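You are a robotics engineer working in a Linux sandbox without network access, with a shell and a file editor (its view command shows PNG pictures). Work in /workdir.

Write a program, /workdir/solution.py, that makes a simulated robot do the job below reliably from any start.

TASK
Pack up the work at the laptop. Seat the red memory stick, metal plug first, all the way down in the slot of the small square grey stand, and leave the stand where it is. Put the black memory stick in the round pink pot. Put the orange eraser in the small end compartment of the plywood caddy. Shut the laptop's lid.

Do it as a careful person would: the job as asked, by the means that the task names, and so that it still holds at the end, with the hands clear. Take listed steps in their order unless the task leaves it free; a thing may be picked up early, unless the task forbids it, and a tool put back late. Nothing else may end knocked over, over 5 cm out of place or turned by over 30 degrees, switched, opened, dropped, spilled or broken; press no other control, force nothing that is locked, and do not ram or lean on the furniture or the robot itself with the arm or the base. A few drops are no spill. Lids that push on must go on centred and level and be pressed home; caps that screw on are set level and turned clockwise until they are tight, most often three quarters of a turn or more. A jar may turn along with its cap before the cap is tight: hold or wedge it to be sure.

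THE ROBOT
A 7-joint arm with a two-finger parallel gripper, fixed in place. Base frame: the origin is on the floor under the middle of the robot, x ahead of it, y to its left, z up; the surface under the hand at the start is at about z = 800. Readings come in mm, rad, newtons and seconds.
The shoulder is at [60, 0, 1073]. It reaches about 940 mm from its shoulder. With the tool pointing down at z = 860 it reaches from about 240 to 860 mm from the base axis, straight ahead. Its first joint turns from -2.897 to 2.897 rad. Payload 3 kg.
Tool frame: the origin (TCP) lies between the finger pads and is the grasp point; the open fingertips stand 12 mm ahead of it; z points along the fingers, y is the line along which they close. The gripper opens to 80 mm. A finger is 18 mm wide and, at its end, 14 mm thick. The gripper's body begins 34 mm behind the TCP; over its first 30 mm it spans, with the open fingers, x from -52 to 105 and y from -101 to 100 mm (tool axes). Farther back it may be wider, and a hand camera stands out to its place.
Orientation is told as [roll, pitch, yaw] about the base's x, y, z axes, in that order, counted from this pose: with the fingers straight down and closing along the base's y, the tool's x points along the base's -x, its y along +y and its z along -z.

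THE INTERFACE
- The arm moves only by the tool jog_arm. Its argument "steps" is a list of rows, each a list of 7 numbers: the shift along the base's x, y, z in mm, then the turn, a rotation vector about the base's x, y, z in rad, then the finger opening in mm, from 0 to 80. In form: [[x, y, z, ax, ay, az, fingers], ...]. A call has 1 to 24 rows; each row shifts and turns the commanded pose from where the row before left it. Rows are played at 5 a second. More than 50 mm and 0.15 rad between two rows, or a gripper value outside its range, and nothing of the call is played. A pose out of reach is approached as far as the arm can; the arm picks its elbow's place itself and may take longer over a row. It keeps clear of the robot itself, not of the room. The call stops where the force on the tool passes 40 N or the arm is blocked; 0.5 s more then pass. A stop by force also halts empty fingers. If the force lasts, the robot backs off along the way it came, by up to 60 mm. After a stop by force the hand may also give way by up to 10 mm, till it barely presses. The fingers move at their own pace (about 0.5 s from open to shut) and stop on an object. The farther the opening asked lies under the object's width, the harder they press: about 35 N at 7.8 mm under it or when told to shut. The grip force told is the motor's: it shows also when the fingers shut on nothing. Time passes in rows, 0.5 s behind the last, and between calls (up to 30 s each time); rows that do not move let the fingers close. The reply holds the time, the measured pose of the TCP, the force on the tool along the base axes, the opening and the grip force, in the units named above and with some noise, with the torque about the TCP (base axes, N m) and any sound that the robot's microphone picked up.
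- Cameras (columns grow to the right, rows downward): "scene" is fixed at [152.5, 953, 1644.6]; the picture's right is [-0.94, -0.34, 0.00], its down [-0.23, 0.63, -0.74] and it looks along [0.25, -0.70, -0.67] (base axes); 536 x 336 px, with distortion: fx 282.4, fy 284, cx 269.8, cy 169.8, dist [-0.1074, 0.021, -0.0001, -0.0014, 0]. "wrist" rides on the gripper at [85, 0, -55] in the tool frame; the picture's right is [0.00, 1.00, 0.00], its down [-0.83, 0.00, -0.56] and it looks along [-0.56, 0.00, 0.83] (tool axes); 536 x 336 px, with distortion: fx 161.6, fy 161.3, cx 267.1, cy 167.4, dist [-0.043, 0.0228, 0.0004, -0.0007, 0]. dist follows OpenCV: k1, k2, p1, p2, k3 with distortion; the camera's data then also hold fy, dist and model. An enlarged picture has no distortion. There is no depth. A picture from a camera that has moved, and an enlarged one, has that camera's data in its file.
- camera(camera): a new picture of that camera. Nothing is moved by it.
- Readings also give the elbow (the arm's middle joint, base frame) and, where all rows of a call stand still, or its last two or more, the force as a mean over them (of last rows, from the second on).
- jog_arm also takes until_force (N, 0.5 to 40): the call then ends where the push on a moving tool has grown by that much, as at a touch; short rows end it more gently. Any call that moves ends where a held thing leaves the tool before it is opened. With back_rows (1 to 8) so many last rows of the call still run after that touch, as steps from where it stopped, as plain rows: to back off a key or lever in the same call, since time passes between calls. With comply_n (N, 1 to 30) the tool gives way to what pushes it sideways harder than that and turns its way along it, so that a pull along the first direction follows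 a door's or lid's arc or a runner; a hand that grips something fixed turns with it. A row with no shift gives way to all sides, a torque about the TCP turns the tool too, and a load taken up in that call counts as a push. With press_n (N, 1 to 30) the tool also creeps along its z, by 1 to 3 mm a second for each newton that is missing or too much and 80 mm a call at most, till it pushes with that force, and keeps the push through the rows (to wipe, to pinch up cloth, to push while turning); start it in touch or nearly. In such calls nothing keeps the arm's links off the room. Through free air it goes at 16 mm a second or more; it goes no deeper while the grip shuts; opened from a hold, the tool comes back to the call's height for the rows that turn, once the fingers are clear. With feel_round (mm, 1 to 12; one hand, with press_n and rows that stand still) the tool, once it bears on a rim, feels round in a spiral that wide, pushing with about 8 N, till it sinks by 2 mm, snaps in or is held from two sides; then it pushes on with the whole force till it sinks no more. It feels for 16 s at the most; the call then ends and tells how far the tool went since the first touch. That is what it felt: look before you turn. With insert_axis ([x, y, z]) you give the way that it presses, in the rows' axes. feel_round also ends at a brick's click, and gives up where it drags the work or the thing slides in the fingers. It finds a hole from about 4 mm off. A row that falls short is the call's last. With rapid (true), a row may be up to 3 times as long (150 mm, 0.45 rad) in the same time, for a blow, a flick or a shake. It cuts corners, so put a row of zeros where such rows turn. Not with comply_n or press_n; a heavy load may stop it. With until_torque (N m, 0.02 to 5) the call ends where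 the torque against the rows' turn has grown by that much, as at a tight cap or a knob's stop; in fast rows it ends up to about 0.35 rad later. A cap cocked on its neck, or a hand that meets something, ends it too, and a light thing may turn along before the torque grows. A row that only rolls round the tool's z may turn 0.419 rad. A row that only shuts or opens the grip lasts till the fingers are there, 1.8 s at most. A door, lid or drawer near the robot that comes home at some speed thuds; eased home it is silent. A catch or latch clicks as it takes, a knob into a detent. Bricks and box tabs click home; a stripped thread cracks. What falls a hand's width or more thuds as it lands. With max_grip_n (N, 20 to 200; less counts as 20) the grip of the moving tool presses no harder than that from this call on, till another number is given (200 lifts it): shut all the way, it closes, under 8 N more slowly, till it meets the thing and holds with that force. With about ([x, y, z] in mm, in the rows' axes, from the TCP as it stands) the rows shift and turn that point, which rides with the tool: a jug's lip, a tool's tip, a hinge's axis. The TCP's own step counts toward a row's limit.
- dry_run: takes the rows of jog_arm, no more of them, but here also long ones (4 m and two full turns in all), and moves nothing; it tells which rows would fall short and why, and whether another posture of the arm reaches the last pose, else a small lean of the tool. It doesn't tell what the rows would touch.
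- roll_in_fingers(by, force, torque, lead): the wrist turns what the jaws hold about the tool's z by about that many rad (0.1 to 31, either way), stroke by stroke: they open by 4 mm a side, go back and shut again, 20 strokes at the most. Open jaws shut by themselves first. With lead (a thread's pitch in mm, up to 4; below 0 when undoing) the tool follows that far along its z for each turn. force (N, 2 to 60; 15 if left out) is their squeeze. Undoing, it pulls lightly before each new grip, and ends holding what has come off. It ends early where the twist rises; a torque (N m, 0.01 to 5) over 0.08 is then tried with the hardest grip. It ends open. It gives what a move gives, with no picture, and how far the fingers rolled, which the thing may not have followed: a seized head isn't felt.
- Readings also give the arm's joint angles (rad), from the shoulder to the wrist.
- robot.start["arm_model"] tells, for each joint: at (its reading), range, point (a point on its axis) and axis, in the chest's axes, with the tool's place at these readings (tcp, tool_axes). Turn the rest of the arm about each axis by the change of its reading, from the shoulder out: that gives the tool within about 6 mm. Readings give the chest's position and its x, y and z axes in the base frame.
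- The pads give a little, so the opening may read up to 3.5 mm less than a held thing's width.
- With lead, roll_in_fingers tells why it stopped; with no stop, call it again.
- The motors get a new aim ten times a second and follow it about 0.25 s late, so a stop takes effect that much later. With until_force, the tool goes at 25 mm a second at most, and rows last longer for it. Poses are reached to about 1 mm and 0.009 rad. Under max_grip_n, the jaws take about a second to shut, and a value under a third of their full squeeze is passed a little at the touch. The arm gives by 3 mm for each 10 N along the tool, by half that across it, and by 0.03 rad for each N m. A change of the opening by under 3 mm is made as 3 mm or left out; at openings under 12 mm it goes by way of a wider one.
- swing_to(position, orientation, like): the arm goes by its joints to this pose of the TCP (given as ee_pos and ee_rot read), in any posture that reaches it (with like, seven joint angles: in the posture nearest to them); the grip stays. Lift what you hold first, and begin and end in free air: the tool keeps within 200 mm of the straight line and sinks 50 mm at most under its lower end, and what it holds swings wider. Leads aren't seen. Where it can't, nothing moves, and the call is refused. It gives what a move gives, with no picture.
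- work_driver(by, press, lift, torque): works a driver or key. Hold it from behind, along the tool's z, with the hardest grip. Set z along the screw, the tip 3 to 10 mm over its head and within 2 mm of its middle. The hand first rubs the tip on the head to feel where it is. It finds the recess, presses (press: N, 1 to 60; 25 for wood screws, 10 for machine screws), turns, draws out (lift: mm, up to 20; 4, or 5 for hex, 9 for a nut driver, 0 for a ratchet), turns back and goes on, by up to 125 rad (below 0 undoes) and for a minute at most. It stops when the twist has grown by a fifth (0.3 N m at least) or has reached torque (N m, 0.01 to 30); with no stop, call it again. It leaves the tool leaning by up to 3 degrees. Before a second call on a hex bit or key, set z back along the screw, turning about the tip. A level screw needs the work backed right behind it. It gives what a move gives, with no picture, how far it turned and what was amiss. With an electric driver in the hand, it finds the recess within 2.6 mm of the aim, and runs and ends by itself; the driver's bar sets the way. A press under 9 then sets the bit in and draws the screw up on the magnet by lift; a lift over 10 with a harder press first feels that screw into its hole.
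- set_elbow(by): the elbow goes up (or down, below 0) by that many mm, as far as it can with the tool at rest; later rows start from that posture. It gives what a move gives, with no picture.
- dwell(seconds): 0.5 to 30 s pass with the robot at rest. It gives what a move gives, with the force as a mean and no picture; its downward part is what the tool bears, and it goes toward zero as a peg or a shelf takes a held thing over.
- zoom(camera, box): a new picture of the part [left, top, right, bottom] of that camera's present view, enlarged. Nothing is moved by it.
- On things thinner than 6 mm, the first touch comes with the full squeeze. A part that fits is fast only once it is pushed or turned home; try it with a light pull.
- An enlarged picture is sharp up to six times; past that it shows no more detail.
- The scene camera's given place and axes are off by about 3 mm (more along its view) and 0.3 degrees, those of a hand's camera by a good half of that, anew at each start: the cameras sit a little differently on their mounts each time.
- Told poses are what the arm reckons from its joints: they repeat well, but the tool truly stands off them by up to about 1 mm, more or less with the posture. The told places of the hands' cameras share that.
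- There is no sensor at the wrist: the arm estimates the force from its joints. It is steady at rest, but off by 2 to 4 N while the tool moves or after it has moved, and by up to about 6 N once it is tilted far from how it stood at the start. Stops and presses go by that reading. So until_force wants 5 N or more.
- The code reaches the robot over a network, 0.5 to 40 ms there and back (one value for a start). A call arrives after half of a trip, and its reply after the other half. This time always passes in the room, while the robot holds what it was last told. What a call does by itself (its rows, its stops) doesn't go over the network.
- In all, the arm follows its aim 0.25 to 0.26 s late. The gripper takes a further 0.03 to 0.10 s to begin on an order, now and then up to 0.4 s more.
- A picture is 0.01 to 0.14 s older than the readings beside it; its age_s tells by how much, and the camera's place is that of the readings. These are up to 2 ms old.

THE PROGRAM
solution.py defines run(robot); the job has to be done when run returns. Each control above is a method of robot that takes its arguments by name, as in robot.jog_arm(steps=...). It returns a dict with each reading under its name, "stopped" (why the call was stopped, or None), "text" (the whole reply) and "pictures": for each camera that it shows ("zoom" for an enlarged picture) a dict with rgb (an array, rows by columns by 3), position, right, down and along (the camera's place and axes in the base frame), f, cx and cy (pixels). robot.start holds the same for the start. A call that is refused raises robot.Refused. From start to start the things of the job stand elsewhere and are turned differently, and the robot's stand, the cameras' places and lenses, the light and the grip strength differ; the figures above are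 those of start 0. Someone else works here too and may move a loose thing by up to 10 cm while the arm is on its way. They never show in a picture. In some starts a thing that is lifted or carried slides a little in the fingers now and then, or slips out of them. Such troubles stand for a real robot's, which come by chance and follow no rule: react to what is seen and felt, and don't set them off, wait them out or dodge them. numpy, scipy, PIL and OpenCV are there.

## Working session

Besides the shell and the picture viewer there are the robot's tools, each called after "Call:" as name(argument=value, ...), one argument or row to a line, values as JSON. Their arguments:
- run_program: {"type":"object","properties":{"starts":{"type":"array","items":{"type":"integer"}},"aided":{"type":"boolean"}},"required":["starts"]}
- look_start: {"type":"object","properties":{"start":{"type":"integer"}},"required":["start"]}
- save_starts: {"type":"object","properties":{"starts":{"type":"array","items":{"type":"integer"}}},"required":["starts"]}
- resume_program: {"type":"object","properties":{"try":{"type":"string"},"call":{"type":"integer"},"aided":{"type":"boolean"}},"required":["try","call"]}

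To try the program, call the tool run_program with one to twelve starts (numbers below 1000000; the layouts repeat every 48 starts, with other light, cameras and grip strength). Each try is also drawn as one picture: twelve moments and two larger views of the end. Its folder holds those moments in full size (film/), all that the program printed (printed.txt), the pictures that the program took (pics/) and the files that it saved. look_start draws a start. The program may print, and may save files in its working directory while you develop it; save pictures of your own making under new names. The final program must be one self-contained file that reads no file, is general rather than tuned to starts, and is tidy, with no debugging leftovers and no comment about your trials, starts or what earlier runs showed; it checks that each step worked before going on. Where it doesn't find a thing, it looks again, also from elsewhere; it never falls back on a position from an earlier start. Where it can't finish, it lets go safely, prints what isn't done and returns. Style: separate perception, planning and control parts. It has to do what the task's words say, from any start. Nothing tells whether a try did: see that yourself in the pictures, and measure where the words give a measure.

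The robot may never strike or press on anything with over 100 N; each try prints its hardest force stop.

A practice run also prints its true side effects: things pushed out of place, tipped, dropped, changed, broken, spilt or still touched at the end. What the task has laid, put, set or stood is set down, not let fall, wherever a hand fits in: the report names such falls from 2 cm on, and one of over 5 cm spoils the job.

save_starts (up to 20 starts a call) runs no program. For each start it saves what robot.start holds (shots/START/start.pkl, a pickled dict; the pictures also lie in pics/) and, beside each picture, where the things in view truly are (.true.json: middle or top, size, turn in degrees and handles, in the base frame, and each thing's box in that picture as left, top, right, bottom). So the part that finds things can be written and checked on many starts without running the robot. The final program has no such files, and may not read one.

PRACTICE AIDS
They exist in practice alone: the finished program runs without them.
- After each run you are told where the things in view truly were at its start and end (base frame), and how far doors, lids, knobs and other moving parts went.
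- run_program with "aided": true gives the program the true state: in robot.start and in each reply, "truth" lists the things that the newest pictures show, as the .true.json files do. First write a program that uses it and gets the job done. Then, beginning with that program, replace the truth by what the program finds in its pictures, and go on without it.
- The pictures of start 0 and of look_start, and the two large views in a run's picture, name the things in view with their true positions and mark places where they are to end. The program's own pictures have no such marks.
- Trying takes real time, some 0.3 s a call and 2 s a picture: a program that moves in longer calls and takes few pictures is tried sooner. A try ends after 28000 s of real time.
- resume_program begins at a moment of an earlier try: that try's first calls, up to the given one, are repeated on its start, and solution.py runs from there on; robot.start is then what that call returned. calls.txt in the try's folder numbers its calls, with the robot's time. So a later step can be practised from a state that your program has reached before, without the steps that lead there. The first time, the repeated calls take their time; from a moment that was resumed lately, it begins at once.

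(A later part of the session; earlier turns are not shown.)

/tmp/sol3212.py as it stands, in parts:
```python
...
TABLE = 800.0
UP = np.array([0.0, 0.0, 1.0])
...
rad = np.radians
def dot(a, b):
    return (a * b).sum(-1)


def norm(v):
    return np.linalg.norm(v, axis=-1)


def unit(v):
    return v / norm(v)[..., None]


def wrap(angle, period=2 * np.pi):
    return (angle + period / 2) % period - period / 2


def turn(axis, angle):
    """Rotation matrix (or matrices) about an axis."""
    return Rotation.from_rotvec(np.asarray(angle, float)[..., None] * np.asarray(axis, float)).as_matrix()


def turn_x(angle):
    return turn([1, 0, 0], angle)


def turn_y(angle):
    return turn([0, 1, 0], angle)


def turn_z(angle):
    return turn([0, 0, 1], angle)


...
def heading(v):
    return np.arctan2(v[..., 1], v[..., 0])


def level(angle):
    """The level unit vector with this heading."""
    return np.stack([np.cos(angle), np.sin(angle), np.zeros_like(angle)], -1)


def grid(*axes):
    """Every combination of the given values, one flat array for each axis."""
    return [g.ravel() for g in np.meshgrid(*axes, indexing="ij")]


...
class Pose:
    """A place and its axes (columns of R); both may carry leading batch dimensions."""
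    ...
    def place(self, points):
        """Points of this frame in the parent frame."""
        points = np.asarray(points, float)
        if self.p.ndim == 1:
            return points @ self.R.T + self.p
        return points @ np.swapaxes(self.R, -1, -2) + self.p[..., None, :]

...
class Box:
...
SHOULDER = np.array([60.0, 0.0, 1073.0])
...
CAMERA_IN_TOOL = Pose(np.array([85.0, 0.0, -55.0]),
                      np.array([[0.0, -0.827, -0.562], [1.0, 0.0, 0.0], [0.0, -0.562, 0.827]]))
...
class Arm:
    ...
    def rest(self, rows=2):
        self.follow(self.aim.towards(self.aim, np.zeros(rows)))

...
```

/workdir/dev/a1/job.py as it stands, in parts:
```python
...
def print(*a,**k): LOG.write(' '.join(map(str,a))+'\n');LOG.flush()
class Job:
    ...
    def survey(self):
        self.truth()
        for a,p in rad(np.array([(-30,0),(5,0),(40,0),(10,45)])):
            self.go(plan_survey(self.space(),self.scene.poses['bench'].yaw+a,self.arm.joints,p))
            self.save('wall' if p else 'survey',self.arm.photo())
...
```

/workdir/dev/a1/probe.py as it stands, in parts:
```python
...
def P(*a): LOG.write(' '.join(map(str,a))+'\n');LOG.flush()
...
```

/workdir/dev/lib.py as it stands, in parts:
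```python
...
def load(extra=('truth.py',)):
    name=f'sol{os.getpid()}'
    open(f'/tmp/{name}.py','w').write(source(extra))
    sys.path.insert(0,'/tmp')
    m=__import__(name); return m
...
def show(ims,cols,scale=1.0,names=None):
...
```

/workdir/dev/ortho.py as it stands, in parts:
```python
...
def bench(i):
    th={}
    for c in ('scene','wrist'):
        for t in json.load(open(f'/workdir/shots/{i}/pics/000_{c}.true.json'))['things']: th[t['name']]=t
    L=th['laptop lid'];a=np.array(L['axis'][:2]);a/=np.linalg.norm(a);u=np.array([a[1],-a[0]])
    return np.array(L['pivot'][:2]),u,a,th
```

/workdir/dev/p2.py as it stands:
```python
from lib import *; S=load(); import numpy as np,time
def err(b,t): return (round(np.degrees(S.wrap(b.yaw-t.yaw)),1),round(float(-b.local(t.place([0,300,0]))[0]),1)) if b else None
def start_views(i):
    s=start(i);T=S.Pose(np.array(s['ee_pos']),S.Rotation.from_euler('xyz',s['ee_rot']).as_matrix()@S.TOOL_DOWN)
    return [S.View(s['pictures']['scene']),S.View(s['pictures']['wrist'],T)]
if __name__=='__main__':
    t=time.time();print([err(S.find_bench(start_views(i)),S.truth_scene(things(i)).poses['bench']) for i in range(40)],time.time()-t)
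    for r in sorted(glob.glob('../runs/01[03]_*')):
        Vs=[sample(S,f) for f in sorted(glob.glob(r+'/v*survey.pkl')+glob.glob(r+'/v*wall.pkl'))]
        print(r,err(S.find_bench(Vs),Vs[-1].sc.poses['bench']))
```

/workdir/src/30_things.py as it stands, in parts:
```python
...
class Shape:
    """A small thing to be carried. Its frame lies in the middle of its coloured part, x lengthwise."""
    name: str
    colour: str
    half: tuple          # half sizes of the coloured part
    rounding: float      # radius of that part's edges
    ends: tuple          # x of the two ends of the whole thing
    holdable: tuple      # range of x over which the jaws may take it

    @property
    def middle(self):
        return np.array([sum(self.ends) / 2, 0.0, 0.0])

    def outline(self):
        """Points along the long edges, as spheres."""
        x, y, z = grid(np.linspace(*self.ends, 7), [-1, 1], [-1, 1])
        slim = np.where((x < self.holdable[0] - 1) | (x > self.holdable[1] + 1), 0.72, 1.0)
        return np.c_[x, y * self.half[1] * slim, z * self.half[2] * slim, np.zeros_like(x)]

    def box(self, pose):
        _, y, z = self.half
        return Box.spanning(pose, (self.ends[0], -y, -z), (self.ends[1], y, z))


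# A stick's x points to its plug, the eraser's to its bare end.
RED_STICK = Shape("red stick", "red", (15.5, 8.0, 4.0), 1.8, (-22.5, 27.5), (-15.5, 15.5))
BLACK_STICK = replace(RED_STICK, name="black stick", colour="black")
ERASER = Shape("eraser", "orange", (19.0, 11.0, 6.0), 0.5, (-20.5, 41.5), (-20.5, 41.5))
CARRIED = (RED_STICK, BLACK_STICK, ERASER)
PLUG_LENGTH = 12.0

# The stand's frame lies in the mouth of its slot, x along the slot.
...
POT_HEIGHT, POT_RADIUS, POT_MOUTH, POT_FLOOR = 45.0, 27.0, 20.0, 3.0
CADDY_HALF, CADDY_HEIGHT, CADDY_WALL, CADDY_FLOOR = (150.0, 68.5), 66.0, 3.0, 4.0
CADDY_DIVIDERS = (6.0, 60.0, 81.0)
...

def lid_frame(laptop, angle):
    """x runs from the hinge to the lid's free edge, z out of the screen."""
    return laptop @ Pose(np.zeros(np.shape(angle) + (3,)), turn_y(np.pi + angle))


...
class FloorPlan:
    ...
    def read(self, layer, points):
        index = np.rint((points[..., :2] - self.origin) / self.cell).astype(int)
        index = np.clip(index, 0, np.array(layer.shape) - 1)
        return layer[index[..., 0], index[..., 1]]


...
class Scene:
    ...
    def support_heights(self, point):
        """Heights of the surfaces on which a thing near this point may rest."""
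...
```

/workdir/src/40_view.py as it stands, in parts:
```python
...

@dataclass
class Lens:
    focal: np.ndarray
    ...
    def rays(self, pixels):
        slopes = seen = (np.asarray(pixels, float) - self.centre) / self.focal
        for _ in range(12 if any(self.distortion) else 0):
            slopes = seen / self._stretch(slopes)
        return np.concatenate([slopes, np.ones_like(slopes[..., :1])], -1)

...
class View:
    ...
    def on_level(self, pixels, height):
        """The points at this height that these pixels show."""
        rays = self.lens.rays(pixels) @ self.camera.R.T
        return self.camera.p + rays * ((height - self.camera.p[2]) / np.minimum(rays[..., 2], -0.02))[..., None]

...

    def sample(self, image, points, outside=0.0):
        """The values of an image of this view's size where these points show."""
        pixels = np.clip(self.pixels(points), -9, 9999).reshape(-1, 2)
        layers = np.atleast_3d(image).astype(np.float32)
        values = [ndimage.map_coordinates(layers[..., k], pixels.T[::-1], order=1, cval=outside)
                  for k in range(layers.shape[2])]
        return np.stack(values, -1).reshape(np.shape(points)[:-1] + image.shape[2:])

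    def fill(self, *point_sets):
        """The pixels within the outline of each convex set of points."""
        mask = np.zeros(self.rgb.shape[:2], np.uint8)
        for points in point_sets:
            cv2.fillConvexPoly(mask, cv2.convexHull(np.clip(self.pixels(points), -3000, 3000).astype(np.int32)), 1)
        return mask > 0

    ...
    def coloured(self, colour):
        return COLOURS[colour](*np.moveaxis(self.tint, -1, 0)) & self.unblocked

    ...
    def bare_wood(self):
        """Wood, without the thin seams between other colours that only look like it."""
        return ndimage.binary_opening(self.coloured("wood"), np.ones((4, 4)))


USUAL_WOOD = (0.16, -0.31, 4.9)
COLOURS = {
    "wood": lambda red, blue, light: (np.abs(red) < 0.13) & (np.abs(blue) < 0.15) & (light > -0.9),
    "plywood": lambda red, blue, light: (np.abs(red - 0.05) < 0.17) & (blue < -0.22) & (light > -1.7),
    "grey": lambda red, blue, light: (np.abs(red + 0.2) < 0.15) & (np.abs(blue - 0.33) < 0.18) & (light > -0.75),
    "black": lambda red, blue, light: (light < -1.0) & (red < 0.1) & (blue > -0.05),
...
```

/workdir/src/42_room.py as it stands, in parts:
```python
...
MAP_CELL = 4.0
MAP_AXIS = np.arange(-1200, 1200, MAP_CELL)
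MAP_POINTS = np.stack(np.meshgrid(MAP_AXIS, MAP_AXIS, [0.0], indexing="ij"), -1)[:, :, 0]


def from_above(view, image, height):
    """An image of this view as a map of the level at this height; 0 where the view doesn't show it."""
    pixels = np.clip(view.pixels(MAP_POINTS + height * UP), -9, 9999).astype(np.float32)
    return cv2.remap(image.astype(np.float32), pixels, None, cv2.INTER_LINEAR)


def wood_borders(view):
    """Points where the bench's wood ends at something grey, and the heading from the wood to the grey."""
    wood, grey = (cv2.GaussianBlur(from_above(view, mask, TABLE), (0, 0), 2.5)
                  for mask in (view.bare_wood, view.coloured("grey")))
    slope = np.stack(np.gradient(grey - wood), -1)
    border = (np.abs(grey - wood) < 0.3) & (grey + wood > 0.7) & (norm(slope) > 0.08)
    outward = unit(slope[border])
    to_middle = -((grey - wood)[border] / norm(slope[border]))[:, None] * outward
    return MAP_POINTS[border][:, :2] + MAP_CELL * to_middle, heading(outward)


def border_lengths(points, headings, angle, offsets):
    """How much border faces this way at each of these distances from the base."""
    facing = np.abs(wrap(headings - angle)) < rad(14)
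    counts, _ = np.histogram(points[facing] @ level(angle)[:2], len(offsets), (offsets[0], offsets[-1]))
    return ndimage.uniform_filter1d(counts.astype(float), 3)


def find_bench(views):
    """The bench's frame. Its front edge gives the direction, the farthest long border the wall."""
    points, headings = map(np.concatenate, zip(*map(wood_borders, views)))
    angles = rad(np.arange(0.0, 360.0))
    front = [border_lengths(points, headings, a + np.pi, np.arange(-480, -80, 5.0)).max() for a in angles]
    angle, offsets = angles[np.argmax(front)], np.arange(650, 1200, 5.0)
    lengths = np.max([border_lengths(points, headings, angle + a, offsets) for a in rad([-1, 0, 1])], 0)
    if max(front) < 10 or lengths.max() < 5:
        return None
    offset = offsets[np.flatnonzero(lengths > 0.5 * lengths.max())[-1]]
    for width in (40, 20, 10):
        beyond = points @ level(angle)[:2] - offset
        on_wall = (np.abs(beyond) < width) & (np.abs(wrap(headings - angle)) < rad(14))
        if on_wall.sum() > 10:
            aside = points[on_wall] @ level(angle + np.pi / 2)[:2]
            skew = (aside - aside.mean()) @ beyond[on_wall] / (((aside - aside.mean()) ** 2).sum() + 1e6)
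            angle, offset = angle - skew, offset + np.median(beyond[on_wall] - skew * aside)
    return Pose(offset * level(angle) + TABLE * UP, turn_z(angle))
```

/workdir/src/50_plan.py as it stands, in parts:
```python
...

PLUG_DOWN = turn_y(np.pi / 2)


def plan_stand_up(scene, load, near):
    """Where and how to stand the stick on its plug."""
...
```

View /workdir/view/a.png

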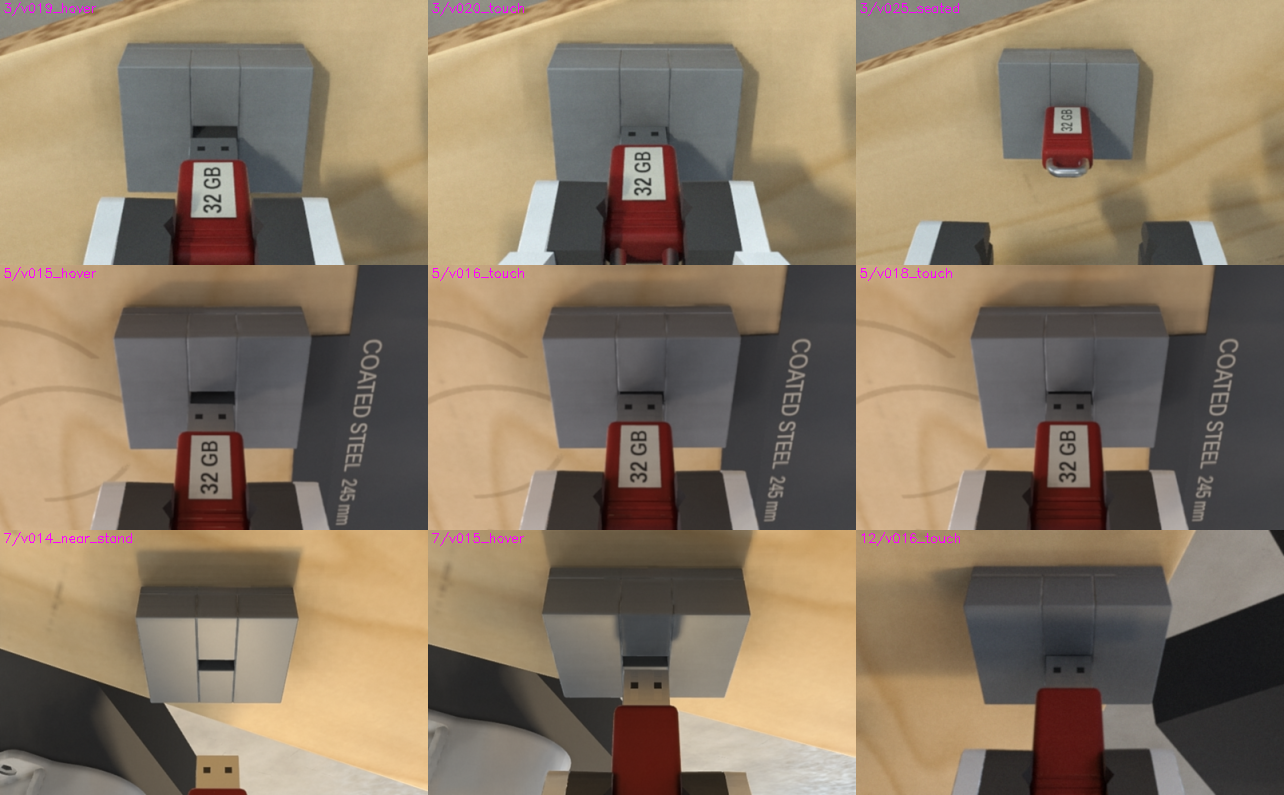

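```bash
cd /workdir && python3 - <<'EOF'
s=open('src/40_view.py').read()
a=s.index('    def sample(');b=s.index('    def fill(')
s=s[:a]+'''    def sample(self, image, points):
        """The values of an image of this view's size where these points show; 0 where they don't."""
        return read_image(image, self.pixels(points))

'''+s[b:]
s=s.replace('''@dataclass
class Lens:''','''def read_image(image, pixels):
    places = np.clip(pixels, -9, 9999).astype(np.float32).reshape(-1, pixels.shape[-2], 2)
    values = cv2.remap(np.asarray(image, np.float32), places, None, cv2.INTER_LINEAR)
    return values.reshape(pixels.shape[:-1] + image.shape[2:])


@dataclass
class Lens:''')
s=s.replace('''        return ndimage.binary_opening(self.coloured("wood"), np.ones((4, 4)))
''','''        return ndimage.binary_opening(self.coloured("wood"), np.ones((4, 4)))

    @cached_property
    def contrast(self):
        """How sharply the colour changes at each pixel, from 0 to 1."""
        slopes = np.array(np.gradient(self.tint * TINT_WEIGHTS, axis=(0, 1)))
        return np.minimum(np.sqrt((slopes ** 2).sum((0, 3))) / 0.12, 1) * self.unblocked
''')
s=s.replace('''USUAL_WOOD = (0.16, -0.31, 4.9)
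''','''USUAL_WOOD, TINT_WEIGHTS = (0.16, -0.31, 4.9), np.array([2.0, 2.0, 1.0], np.float32)
''')
open('src/40_view.py','w').write(s)
s=open('src/42_room.py').read()
a=s.index('def from_above');b=s.index('def wood_borders')
s=s[:a]+s[b:]
s=s.replace("from_above(view, mask, TABLE)","view.sample(mask, MAP_POINTS)").replace("[0.0], indexing","[TABLE], indexing")
a=s.index('    for width in (40, 20, 10):')
s=s[:a]+'''    front_offset = np.arange(-480, -80, 5.0)
    front_offset = -front_offset[border_lengths(points, headings, angle + np.pi, front_offset).argmax()]
    facing = [np.abs(wrap(headings - angle - a)) < rad(14) for a in (np.pi, 0)]
    points, side = points[facing[0] | facing[1]], facing[1][facing[0] | facing[1]].astype(int)
    line = np.array([front_offset, offset, angle])
    for width in (12, 5):
        line = least_squares(lambda v: points @ level(v[2])[:2] - v[side], line, loss="arctan", f_scale=width,
                             x_scale=[1, 1, 0.002]).x
    return Pose(line[1] * level(line[2]) + TABLE * UP, turn_z(line[2]))
'''
s=s.replace('''    front = [border_lengths(points, headings, a + np.pi, np.arange(-480, -80, 5.0)).max() for a in angles]
    angle, offsets = angles[np.argmax(front)], np.arange(500, 1400, 5.0)
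''','XX')
a=s.index('def find_bench')
s=s[:a]+'''def find_bench(views):
    """The bench's frame, from its front edge and from the farthest long border beyond it, which is the wall's."""
    points, headings = map(np.concatenate, zip(*map(wood_borders, views)))
    angles, near, far = rad(np.arange(0.0, 360.0)), np.arange(-480, -80, 5.0), np.arange(650, 1200, 5.0)
    front = np.array([border_lengths(points, headings, a + np.pi, near) for a in angles])
    k, j = np.unravel_index(front.argmax(), front.shape)
    back = np.max([border_lengths(points, headings, angles[k] + a, far) for a in rad([-1, 0, 1])], 0)
    if front.max() < 10 or back.max() < 5:
        return None
    lines = np.array([-near[j], far[np.flatnonzero(back > 0.5 * back.max())[-1]], angles[k]])
    parallel = np.abs(wrap(headings - angles[k], np.pi)) < rad(14)
    points, side = points[parallel], (np.cos(headings - angles[k])[parallel] > 0).astype(int)
    for width in (12, 5):
        lines = least_squares(lambda v: points @ level(v[2])[:2] - v[side], lines, loss="arctan", f_scale=width,
                              x_scale=[1, 1, 0.002]).x
    return Pose(lines[1] * level(lines[2]) + TABLE * UP, turn_z(lines[2]))
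'''
open('src/42_room.py','w').write(s)
s=open('src/30_things.py').read()
s=s.replace('''    ends: tuple          # x''','''    tip: tuple           # half width and half height of the end that sticks out of it
    ends: tuple          # x''')
s=s.replace('''        slim = np.where((x < self.holdable[0] - 1) | (x > self.holdable[1] + 1), 0.72, 1.0)
        return np.c_[x, y * self.half[1] * slim, z * self.half[2] * slim, np.zeros_like(x)]''','''        half = np.where((np.abs(x) > self.half[0] + 1)[:, None], self.tip, self.half[1:])
        return np.c_[x, y * half[:, 0], z * half[:, 1], np.zeros_like(x)]''')
s=s.replace("1.8, (-22.5, 27.5)","1.8, (6.0, 2.25), (-22.5, 27.5)").replace("0.5, (-20.5, 41.5), (-20.5","0.5, (10.7, 5.7), (-20.5, 41.5), (-20.5")
open('src/30_things.py','w').write(s)
EOF
cat > src/41_fit.py <<'EOF'


# ======================================================================================
# Perception: fitting models to pictures
# ======================================================================================

DIRECTIONS = level(np.arange(36) * np.pi / 18)[:, :2]


@dataclass
class Silhouette:
    """A patch of one colour, told by how far it reaches in each direction of the picture."""
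    view: View
    middle: np.ndarray
    reach: np.ndarray
    cut_off: np.ndarray     # the directions in which the hand or the picture's edge may hide its end
    pixels: np.ndarray

    def misfit(self, points, radius):
        """By how many mm the outline of spheres round these points passes the patch in each direction."""
        reach = (self.view.pixels(points) @ DIRECTIONS.T).max(0)
        excess = (reach - self.reach) / self.view.scale(points.mean(0)) + radius
        return np.where(self.cut_off, np.minimum(excess, 0.1 * excess), excess)

    def fit(self, points, radius, attitude, height, yaws, tolerance):
        """The best place and yaw for a convex body in this attitude at this height, and its misfit in mm."""
        def pose(values):
            return Pose(np.r_[values[:2], height], turn_z(values[2]) @ attitude)

        def residuals(values):
            return np.r_[self.misfit(pose(values).place(points), radius + values[3]), values[3]]

        lift = attitude[2] @ points.mean(0)
        guesses = [np.r_[self.view.on_level(self.middle, height + lift)[:2], yaw, 0] for yaw in yaws]
        best = least_squares(residuals, min(guesses, key=lambda values: np.abs(residuals(values)).sum()),
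                             loss="soft_l1", f_scale=tolerance / 2, x_scale=[1, 1, 0.05, 1], max_nfev=30)
        return pose(best.x), np.abs(best.fun).mean()


def silhouettes(view, colour, point, within, grain, least_area):
    """The patches of a colour near a point, the nearest first. Details finer than the grain (mm) don't count."""
    scale = view.scale(point)
    disc = cv2.getStructuringElement(cv2.MORPH_ELLIPSE, (2 * int(grain * scale / 2) + 1,) * 2)
    mask = cv2.morphologyEx(view.coloured(colour).astype(np.uint8), cv2.MORPH_CLOSE, disc)
    count, labels, stats, middles = cv2.connectedComponentsWithStats(cv2.morphologyEx(mask, cv2.MORPH_OPEN, disc))
    away = norm(middles - view.pixels(point)) / scale
    open_view = ndimage.binary_erosion(view.unblocked, iterations=2 + len(disc) // 2)
    for k in np.argsort(away):
        if k > 0 and away[k] < within and stats[k, cv2.CC_STAT_AREA] > least_area * scale ** 2:
            pixels = np.argwhere(labels == k)[:, ::-1]
            reaches = pixels @ DIRECTIONS.T
            hidden = ~open_view[pixels[:, 1], pixels[:, 0]]
            cut_off = (reaches[hidden] > reaches.max(0) - 2 * scale * grain).any(0)
            yield Silhouette(view, middles[k], reaches.max(0) + 0.5, cut_off, pixels)


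def match_pattern(views, patches, middle, reach, yaws, cell):
    """The level pose near a point at which a pattern fits best, and its score. Each patch of the pattern is
    (name of a colour or "contrast", weight, (x from, x to), (y from, y to))."""
    images = {name: [view.contrast if name == "contrast" else view.coloured(name) for view in views]
              for name in {patch[0] for patch in patches}}
    steps, border = int(reach / cell), int(np.abs([patch[2:] for patch in patches]).max() / cell) + 2
    axis = cell * np.arange(-steps - border, steps + border + 1)
    local = np.stack(np.meshgrid(axis, axis, [0.0], indexing="ij"), -1)[:, :, 0]
    inner, best = np.arange(border, border + 2 * steps + 1), (None, -np.inf)
    for yaw in yaws:
        frame = Pose(middle, turn_z(yaw))
        pixels = [view.pixels(frame.place(local)) for view in views]
        seen = np.maximum(sum(read_image(view.unblocked, p) for view, p in zip(views, pixels)), 1)
        sums = {name: cv2.integral(sum(map(read_image, layers, pixels)) / seen) for name, layers in images.items()}
        score = 0
        for name, weight, *spans in patches:
            (x0, x1), (y0, y1) = np.rint(np.array(spans) / cell).astype(int) + [0, 1]
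            strips = sums[name][inner + x1] - sums[name][inner + x0]
            score = score + weight * (strips[:, inner + y1] - strips[:, inner + y0]) / ((x1 - x0) * (y1 - y0))
        if score.max() > best[1]:
            best = Pose(frame.place(local[border:-border, border:-border][score == score.max()][0]), frame.R), score.max()
    return best


def fit_edges(view, edges_of, values, slack, widths, hidden=False):
    """Adjusts values so that the straight edges (N, 2, 3) that they give lie on edges of the picture, which are
    sought within each of the widths (pixels) in turn. Also tells the share of the edges' length that was found."""
    shares, start = np.linspace(0.12, 0.88, 12)[:, None, None], np.array(values, float)
    usable = ndimage.binary_erosion(view.unblocked & ~np.asarray(hidden), iterations=2)

    def along_edges(values, ahead=0.0):
        edges = edges_of(values)
        return view.pixels(edges[:, 0] + (shares + ahead) * (edges[:, 1] - edges[:, 0])).reshape(-1, 2)

    for width in widths:
        pixels = along_edges(values)
        along = unit(along_edges(values, 0.01) - pixels)
        across, offsets = along[:, ::-1] * [1, -1], np.arange(-width - 1, width + 1.1, 0.5)
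        probes = pixels[:, None] + offsets[:, None] * across[:, None]
        colours = sum(read_image(view.tint, probes + k * along[:, None]) for k in (-2, 0, 2)) / 3
        blend = np.exp(colours[..., 2:])
        blend = np.concatenate([colours[..., :2] * blend * 2, blend], -1) / blend.mean(1, keepdims=True)
        change = norm(blend[:, 2:] - blend[:, :-2]) * (read_image(usable, probes[:, 1:-1]) > 0.99)
        peak = (change * np.exp(-0.5 * (offsets[1:-1] / width) ** 2)).argmax(1)
        around = change * (np.abs(offsets[1:-1] - offsets[1:-1][peak, None]) <= 1.5)
        weights = np.maximum(around - 0.5 * around.max(1, keepdims=True), 0) + 1e-9
        targets = pixels + (weights @ offsets[1:-1] / weights.sum(1))[:, None] * across
        found = (around.max(1) > 0.04) & (read_image(usable, pixels[None])[0] > 0.99)

        def residuals(values):
            return np.r_[dot(along_edges(values) - targets, across)[found], (values - start) / slack]

        result = least_squares(residuals, values, loss="cauchy", f_scale=0.4 + width / 8, x_scale=slack, max_nfev=25)
        values = result.x
    return values, (np.abs(result.fun[:found.sum()]) < 1.5).sum() / len(found)


def rectangle_edges(x_span, y_span, z):
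    corners = np.array([(x_span[i], y_span[j], z) for i, j in ((0, 0), (1, 0), (1, 1), (0, 1))], float)
    return np.stack([corners, np.roll(corners, -1, 0)], 1)
EOF
cat > src/43_things.py <<'EOF'


# ======================================================================================
# Perception: the things
# ======================================================================================

# For each small thing its colour, the height at which it is sought, and the sides of a square that this
# colour fills and of one that it leaves nearly empty.
SPOT_MARKS = {"red stick": ("red", 5, 12, 50), "black stick": ("black", 5, 12, 50), "eraser": ("orange", 9, 16, 60),
              "pot": ("pink", 25, 32, 110), "stand": ("grey", 12, 32, 72), "caddy": ("plywood", 45, 110, 380)}
FLAT, ON_EDGE, PLUG_DOWN = np.eye(3), turn_x(np.pi / 2), turn_y(np.pi / 2)
HALF_TURN_OF_YAWS = np.arange(12) * np.pi / 12


def likely_spots(view, name, bench, count=3):
    """Points on the bench where this view shows a patch that could be the named thing, the likeliest first."""
    colour, height, inner, outer = SPOT_MARKS[name]
    points = MAP_POINTS + height * UP
    pixels = view.pixels(points)

    def share(mask, side):
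        return ndimage.uniform_filter(read_image(mask, pixels), 2 * int(side / MAP_CELL / 2) + 1)

    def around(mask):
        return (1.4 ** 2 * share(mask, 1.4 * outer) - share(mask, outer)) / (1.4 ** 2 - 1)

    own = view.coloured(colour)
    filled = share(own, inner)
    score = (filled - around(own) + 0.5 * around(view.bare_wood) + 0.2 * share(own, 1.6 * inner)) * (filled > 0.35)
    depth = -bench.local(points)[..., 0]
    score[(depth < 0) | (depth > bench.p[:2] @ bench.R[:2, 0] - 150) | (norm(points - SHOULDER) > 1100)] = 0
    spots = []
    while len(spots) < count and score.max() > 0.6:
        spots.append(points[score == score.max()][0])
        score[norm(points - spots[-1]) < outer / 2] = 0
    return spots


def end_evidence(view, shape, pose):
    """How clearly something sticks out of the coloured part at its +x end, and how clearly it has a plug's holes."""
    up, side = (2, 1) if abs(pose.R[2, 2]) > 0.7 else (1, 2)
    top = np.eye(3)[up] * np.sign(pose.R[2, up]) * shape.tip[up - 1]

    def colours(xs, offsets):
        x, offset = grid(xs, offsets)
        points = pose.place(top + x[:, None] * [1, 0, 0] + offset[:, None] * np.eye(3)[side])
        return view.sample(view.tint * TINT_WEIGHTS, points).reshape(len(xs), len(offsets), 3)

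    half = shape.tip[side - 1]
    xs = np.r_[np.linspace(shape.half[0] + 3, shape.half[0] + 4, 2), np.linspace(shape.ends[1] - 3, shape.ends[1] - 1.5, 4)]
    on, beside = np.median(colours(xs, np.linspace(-0.5, 0.5, 5) * half), 1), colours(xs, [-half - 6, half + 6])
    evidence = np.median(np.minimum(norm(on[:, None] - beside).min(1), 1))
    if shape is not ERASER and up == 2:
        light = colours(shape.ends[1] - HOLE_FROM_TIP + np.arange(-1.5, 1.6, 0.5), [-HOLE_APART / 2, 0, HOLE_APART / 2])[..., 2]
        evidence += np.clip((light[:, 1] - light[:, ::2].max(1)).max(), 0, 0.6)
    return evidence


def find_carried(view, shape, near, within, scene, attitudes=None):
    """The pose of a stick or the eraser that rests within so many mm of a point, or None."""
    corners = np.stack(grid(*[[-1, 1]] * 3), -1) * (np.array(shape.half) - shape.rounding)
    rests = [(FLAT, shape.half[2], 0.0), (ON_EDGE, shape.half[1], 0.1)]
    if shape is not ERASER:
        rests.append((PLUG_DOWN, shape.ends[1], 0.1))
    if attitudes:
        rests = [rest for rest in rests if any(rest[0] is attitude for attitude in attitudes)]
    for patch in silhouettes(view, shape.colour, near, within, 1.2, 40):
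        fits = []
        for top in scene.support_heights(view.on_level(patch.middle, TABLE + 12)):
            for attitude, height, doubt in rests:
                pose, misfit = patch.fit(corners, shape.rounding, attitude, top + height, HALF_TURN_OF_YAWS, 0.6)
                fits.append((misfit + doubt + 0.1 * (top > TABLE), pose))
        misfit, pose = min(fits, key=lambda fit: fit[0])
        if misfit > 0.55 + 1.0 / view.scale(pose.p) or patch.cut_off.mean() > 0.5:
            continue
        if is_upright(pose):
            return pose
        either_way = [pose, Pose(pose.p, turn_z(np.pi) @ pose.R)]
        evidence = [end_evidence(view, shape, way) for way in either_way]
        if max(evidence) > 0.15:
            return either_way[np.argmax(evidence)]
    return None


def find_pot(view, near, within):
    rings = [radius * level(np.arange(32) * np.pi / 16) + height * UP for radius, height in POT_PROFILE]
    for patch in silhouettes(view, "pink", near, within, 2.0, 400):
        pose, misfit = patch.fit(np.vstack(rings), 0.0, FLAT, TABLE, [0.0], 2.0)
        if misfit < 2.0 and patch.cut_off.mean() < 0.65:
            return Pose(pose.p, FLAT)
    return None


def find_caddy(view, near, within):
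    """The caddy's pose. The coil that stands in it, dark from side to side, marks the small compartment's end."""
    corners = np.stack(grid(np.multiply([-1, 1], CADDY_HALF[0]), np.multiply([-1, 1], CADDY_HALF[1]), [0, CADDY_HEIGHT]), -1)
    for patch in silhouettes(view, "plywood", near, within, 5.0, 9000):
        pose, misfit = patch.fit(corners, 0.0, FLAT, TABLE, HALF_TURN_OF_YAWS, 3.0)
        if misfit < 4.0 and patch.cut_off.mean() < 0.4:
            return pose, misfit
    return None
EOF
python3 - <<'EOF'
s=open('/workdir/src/30_things.py').read()
s=s.replace("PLUG_LENGTH = 12.0\n","PLUG_LENGTH, HOLE_FROM_TIP, HOLE_APART = 12.0, 5.0, 6.0\n")
s=s.replace("CADDY_HALF, CADDY_HEIGHT,","POT_PROFILE = ((20.0, 0.0), (26.0, 22.0), (23.0, 45.0))      # radius and height\nCADDY_HALF, CADDY_HEIGHT,",1)
s=s.replace('''def lid_frame(''','''def is_upright(pose):
    return abs(pose.R[2, 0]) > 0.9


def lid_frame(''')
open('/workdir/src/30_things.py','w').write(s)
s=open('/workdir/src/50_plan.py').read()
s=s.replace("PLUG_DOWN = turn_y(np.pi / 2)\n\n\n","")
open('/workdir/src/50_plan.py','w').write(s)
EOF
cat > dev/p3.py <<'EOF'
from lib import *; S=load(); import numpy as np,time
from p2 import err
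for r in sorted(glob.glob('../runs/01[03]_*')):
    Vs=[sample(S,f) for f in sorted(glob.glob(r+'/v*survey.pkl')+glob.glob(r+'/v*wall.pkl'))];sc=Vs[-1].sc
    b=S.find_bench(Vs);out=f'{r[8:]} {err(b,sc.poses["bench"])} '
    for n in S.SPOT_MARKS:
        out+=f'{n}:'
        for V in Vs[:3]:
            sp=S.likely_spots(V,n,b);d=[S.norm((p-sc.poses[n].p)[:2]) for p in sp]
            out+=(f'{np.argmin(d)}/{len(d)}' if d and min(d)<(25 if n!='caddy' else 100) else f'-/{len(d)}')+' '
    print(out.replace('np.float64',''))
    o=[]
    for f in sorted(glob.glob(r+'/v*')):
        tag=f.split('/')[-1][5:-4]
        if tag.split('_')[0] not in('look','near'): continue
        k=tag.split('_')[1];V=sample(S,f);t=time.time()
        sh=dict(red=S.RED_STICK,black=S.BLACK_STICK,eraser=S.ERASER).get(k)
        if sh:
            T=V.sc.poses[sh.name];P=S.find_carried(V,sh,T.p,40,V.sc)
            if P is not None and not S.is_upright(T): P2=P.place(sh.middle);T2=T.place(sh.middle)
            elif P is not None: P2,T2=P.p,T.p
            o.append(f'{tag[0]}{k[0]} '+('NONE'+f[-22:] if P is None else f"{S.norm(P2-T2):.1f} {np.degrees(S.wrap(S.heading(P.R[:,1])-S.heading(T.R[:,1]),np.pi if S.is_upright(T) else 2*np.pi)):.0f}"))
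        elif k=='pot':
            T=V.sc.poses[k];P=S.find_pot(V,T.p+25*S.UP,40);o.append(f'{tag[0]}P '+('NONE' if P is None else f'{S.norm(P.p-T.p):.1f}'))
        elif k=='caddy' and tag[0]=='l':
            T=V.sc.poses[k];P=S.find_caddy(V,T.p+45*S.UP,140);o.append(f'{tag[0]}C '+('NONE' if P is None else f'{T.local(P[0].p)[:2].round(1)} {np.degrees(S.wrap(P[0].yaw-T.yaw,np.pi)):.1f} m{P[1]:.1f}'))
    print('    ',' | '.join(o))
EOF
cd dev; time python3 p3.py
```

```text
010_start0 ((-0.1), -1.2) red stick:-/0 0/1 0/1 black stick:-/3 0/3 0/3 eraser:0/1 0/1 0/1 pot:-/0 -/0 0/1 stand:-/3 0/3 0/3 caddy:-/0 0/1 -/2 
     lr 2.7 0 | nr 2.2 -180 | lr 5.2 1 | nr 2.0 179 | lr 0.1 0 | nr 2.2 -1 | lP 2.4 | lb 3.1 -0 | nb 1.1 0
010_start1 ((-0.2), -4.6) red stick:0/1 0/3 0/3 black stick:-/3 0/3 0/3 eraser:0/1 0/1 0/1 pot:0/1 0/1 0/1 stand:0/3 0/3 0/3 caddy:0/1 0/2 0/2 
     lr 2.5 0 | lr 1.8 0 | lr 1.7 -0 | lP 1.2 | lb 1.4 -0 | nb 1.5 -0 | nP NONE | lC [ 2.7 -3.4] 0.1 m1.9 | le 1.1 0 | lC [ 2.2 -3.7] -0.3 m1.7 | le 1.0 -0 | lC [ 2.6 -3.1] -0.3 m1.7 | le 1.5 0
010_start2 ((-0.3), -6.3) red stick:0/1 0/3 0/3 black stick:0/3 0/3 0/3 eraser:0/1 0/1 0/1 pot:-/0 0/1 0/1 stand:0/3 0/3 0/3 caddy:-/1 0/2 0/2 
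     lr 1.4 -0 | lr 1.6 -0 | lr 1.4 0 | lP 2.5 | lb 4.4 4 | nb 1.7 0 | lC [ 1.4 -0.8] 0.1 m1.5 | le 2.0 -0 | lC [ 0.7 -1.1] 0.2 m1.6 | le 2.0 -0 | lC [ 0.5 -0.9] 0.1 m1.6 | le 2.0 -0
013_start12 ((-0.1), -5.5) red stick:0/1 0/3 0/2 black stick:-/3 0/3 0/3 eraser:0/1 0/1 0/1 pot:0/1 0/1 0/1 stand:0/3 0/3 0/3 caddy:0/1 0/2 0/3 
     lr 2.7 0 | nr 1.0 0 | lr NONErt12/v009_look_red.pkl | nr 2.5 -0 | lP 1.0 | lb 2.0 -0 | nb 0.4 -0 | nP NONE | lC NONE | le 1.9 -1 | ne 0.9 -0
013_start3 ((-0.3), 0.6) red stick:0/1 0/3 0/3 black stick:-/3 0/3 0/3 eraser:0/1 0/1 0/1 pot:-/0 0/1 0/1 stand:0/3 0/3 -/3 caddy:0/1 0/2 0/2 
     lr 0.4 0 | nr 1.6 -0 | lr 0.5 -0 | nr 2.7 0 | lr 0.9 -1 | nr 0.7 2 | lP 1.3 | lb 0.1 0 | nb 1.4 0 | lb 4.0 -5 | nb 2.1 -0 | nP NONE | lC NONE | le 0.5 -0 | ne 0.7 -1 | le 0.8 0 | ne 1.0 0
013_start5 ((-0.3), 1.0) red stick:0/1 0/3 0/3 black stick:0/3 0/3 0/3 eraser:0/1 0/1 -/0 pot:-/1 0/1 0/1 stand:0/3 0/3 0/3 caddy:0/1 0/2 0/2 
     lr 2.6 0 | nr 4.9 1 | lr NONEart5/v009_look_red.pkl | nr 0.7 -1 | lP 1.5 | lb 2.1 -0 | nb 3.3 -0 | nP NONE | lC NONE | le 0.2 0 | ne 2.0 -0
013_start7 ((-0.3), 0.7) red stick:0/1 0/3 0/3 black stick:-/3 0/3 0/3 eraser:0/1 0/1 0/1 pot:-/0 0/1 0/1 stand:0/3 0/3 0/3 caddy:0/2 0/3 0/2 
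     lr 1.6 -0 | nr 1.5 -0 | lr 2.4 0 | nr 2.1 2 | lP 2.5 | lb 1.0 -0 | nb 1.0 -0 | lP 0.4 | lb 1.3 -0 | nb 0.2 1 | nP NONE | lC NONE | le 1.1 -0 | ne NONE7/v036_near_eraser.pkl | le 0.8 -0 | ne 0.8 0
real	0m26.648s
user	0m24.877s
sys	0m2.133s
```

```bash
cd /workdir/dev && cat > p4.py <<'EOF'
from lib import *; S=load(); import numpy as np,cv2
ims=[];Vs=[sample(S,f) for f in sys.argv[1:]]
for V in Vs:
    k=V.name.split('_')[-1];c=dict(eraser='orange',pot='pink',caddy='plywood',stand='grey').get(k,k)
    im=V.rgb.copy();m=V.coloured(c).astype(np.uint8);im[cv2.dilate(m,np.ones((3,3)))>m]=(0,255,0)
    sh=dict(red=S.RED_STICK,black=S.BLACK_STICK,eraser=S.ERASER).get(k)
    if sh:
        T=V.sc.poses[sh.name];P=S.find_carried(V,sh,T.p,40,V.sc)
        if P is not None:
            for p in V.pixels(S.Box(P,np.array(sh.half)).corners()): cv2.circle(im,tuple(np.rint(p).astype(int).tolist()),1,(0,0,255),-1)
        x,y=np.clip(V.pixels(T.p).astype(int)-[134,84],0,[268,164]);im=cv2.resize(im[y:y+168,x:x+268],None,fx=2,fy=2,interpolation=cv2.INTER_NEAREST)
    ims.append(im)
show(ims,3,.8,[V.name for V in Vs])
EOF
python3 p4.py ../runs/013_start{12,5}/v009* ../runs/010_start0/v008* ../runs/010_start2/v008* ../runs/013_start7/v036* $(ls ../runs/013_start3/*look_black* | tail -1) ../runs/013_start{3,5,12}/*look_caddy* ../runs/013_start{3,5}/*near_pot* ../runs/013_start3/*near_caddy*
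```

```text
(no output)
```

View /workdir/view/a.png

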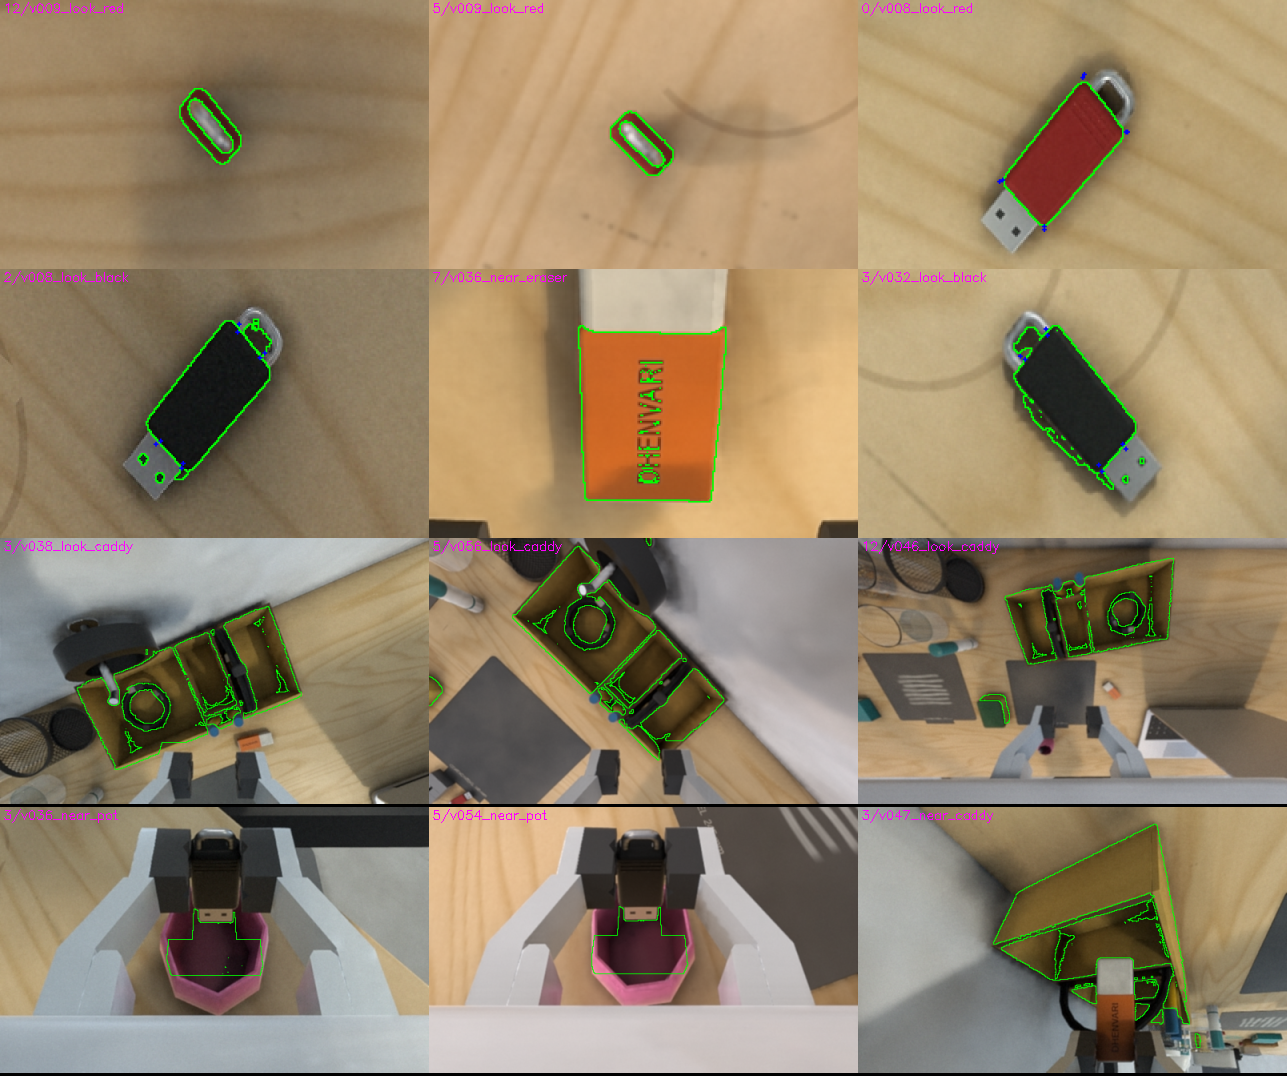

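```bash
cd /workdir/dev && cat > p5.py <<'EOF'
from lib import *; S=load(); import numpy as np,cv2
ims=[];Vs=[sample(S,f) for f in sys.argv[1:]]
for V in Vs:
    L=V.sc.poses['laptop'];u,z=np.meshgrid(np.arange(230,400,.5),np.arange(1040,900,-.5))
    im=V.sample(V.rgb,L.place(np.stack([u,421+0*u,z-812],-1))).astype(np.uint8)
    for k in range(240,400,20): cv2.line(im,((k-230)*2,0),((k-230)*2,8),(255,0,0),1);cv2.putText(im,str(k),((k-230)*2-10,32),0,.3,(255,0,0),1)
    for k in range(920,1040,20): cv2.putText(im,str(k),(0,(1040-k)*2+3),0,.3,(255,0,0),1)
    ims.append(im);print(V.name,L.local(V.camera.p).round())
show(ims,4,.95,[V.name for V in Vs])
V=sample(S,glob.glob('../runs/013_start3/*near_pot*')[0])
for px in ((268,260),(200,190),(170,260),(222,100),(222,30)):
    r=V.lens.rays(np.array(px))@S.CAMERA_IN_TOOL.R.T;C=S.CAMERA_IN_TOOL.p
    print(px,'at x=-9',(C+r*(-9-C[0])/r[0]).round(1),'x=9',(C+r*(9-C[0])/r[0]).round(1),'z=-34',(C+r*(-34-C[2])/r[2]).round(1),V.opening)
EOF
python3 p5.py ../runs/013_start{12,7}/v001* ../runs/013_start{3,5,12,7}/*look_caddy* ../runs/010_start{1,2}/v01[41]*caddy*
```

```text
12/v001_survey [-383.  106.  393.]
7/v001_survey [-332.  156.  394.]
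3/v038_look_caddy [311. 346. 314.]
5/v056_look_caddy [311. 347. 314.]
12/v046_look_caddy [242. 389. 314.]
7/v034_look_caddy [258. 342. 308.]
1/v014_look_caddy [208. 347. 292.]
2/v011_look_caddy [205. 338. 292.]
(268, 260) at x=-9 [ -9.   -0.1 -29.8] x=9 [  9.   -0.1 -34.7] z=-34 [  6.5  -0.1 -34. ] 14.9
(200, 190) at x=-9 [ -9.  -14.  -18.7] x=9 [  9.  -11.3 -25.6] z=-34 [ 30.7  -8.1 -34. ] 14.9
(170, 260) at x=-9 [ -9.  -17.9 -29.8] x=9 [  9.  -14.4 -34.7] z=-34 [  6.5 -14.9 -34. ] 14.9
(222, 100) at x=-9 [ -9.  -11.3   0.6] x=9 [  9.   -9.2 -10. ] z=-34 [ 49.5  -4.3 -34. ] 14.9
(222, 30) at x=-9 [ -9.  -13.3  21.6] x=9 [  9.  -10.8   7. ] z=-34 [ 59.2  -3.6 -34. ] 14.9
```

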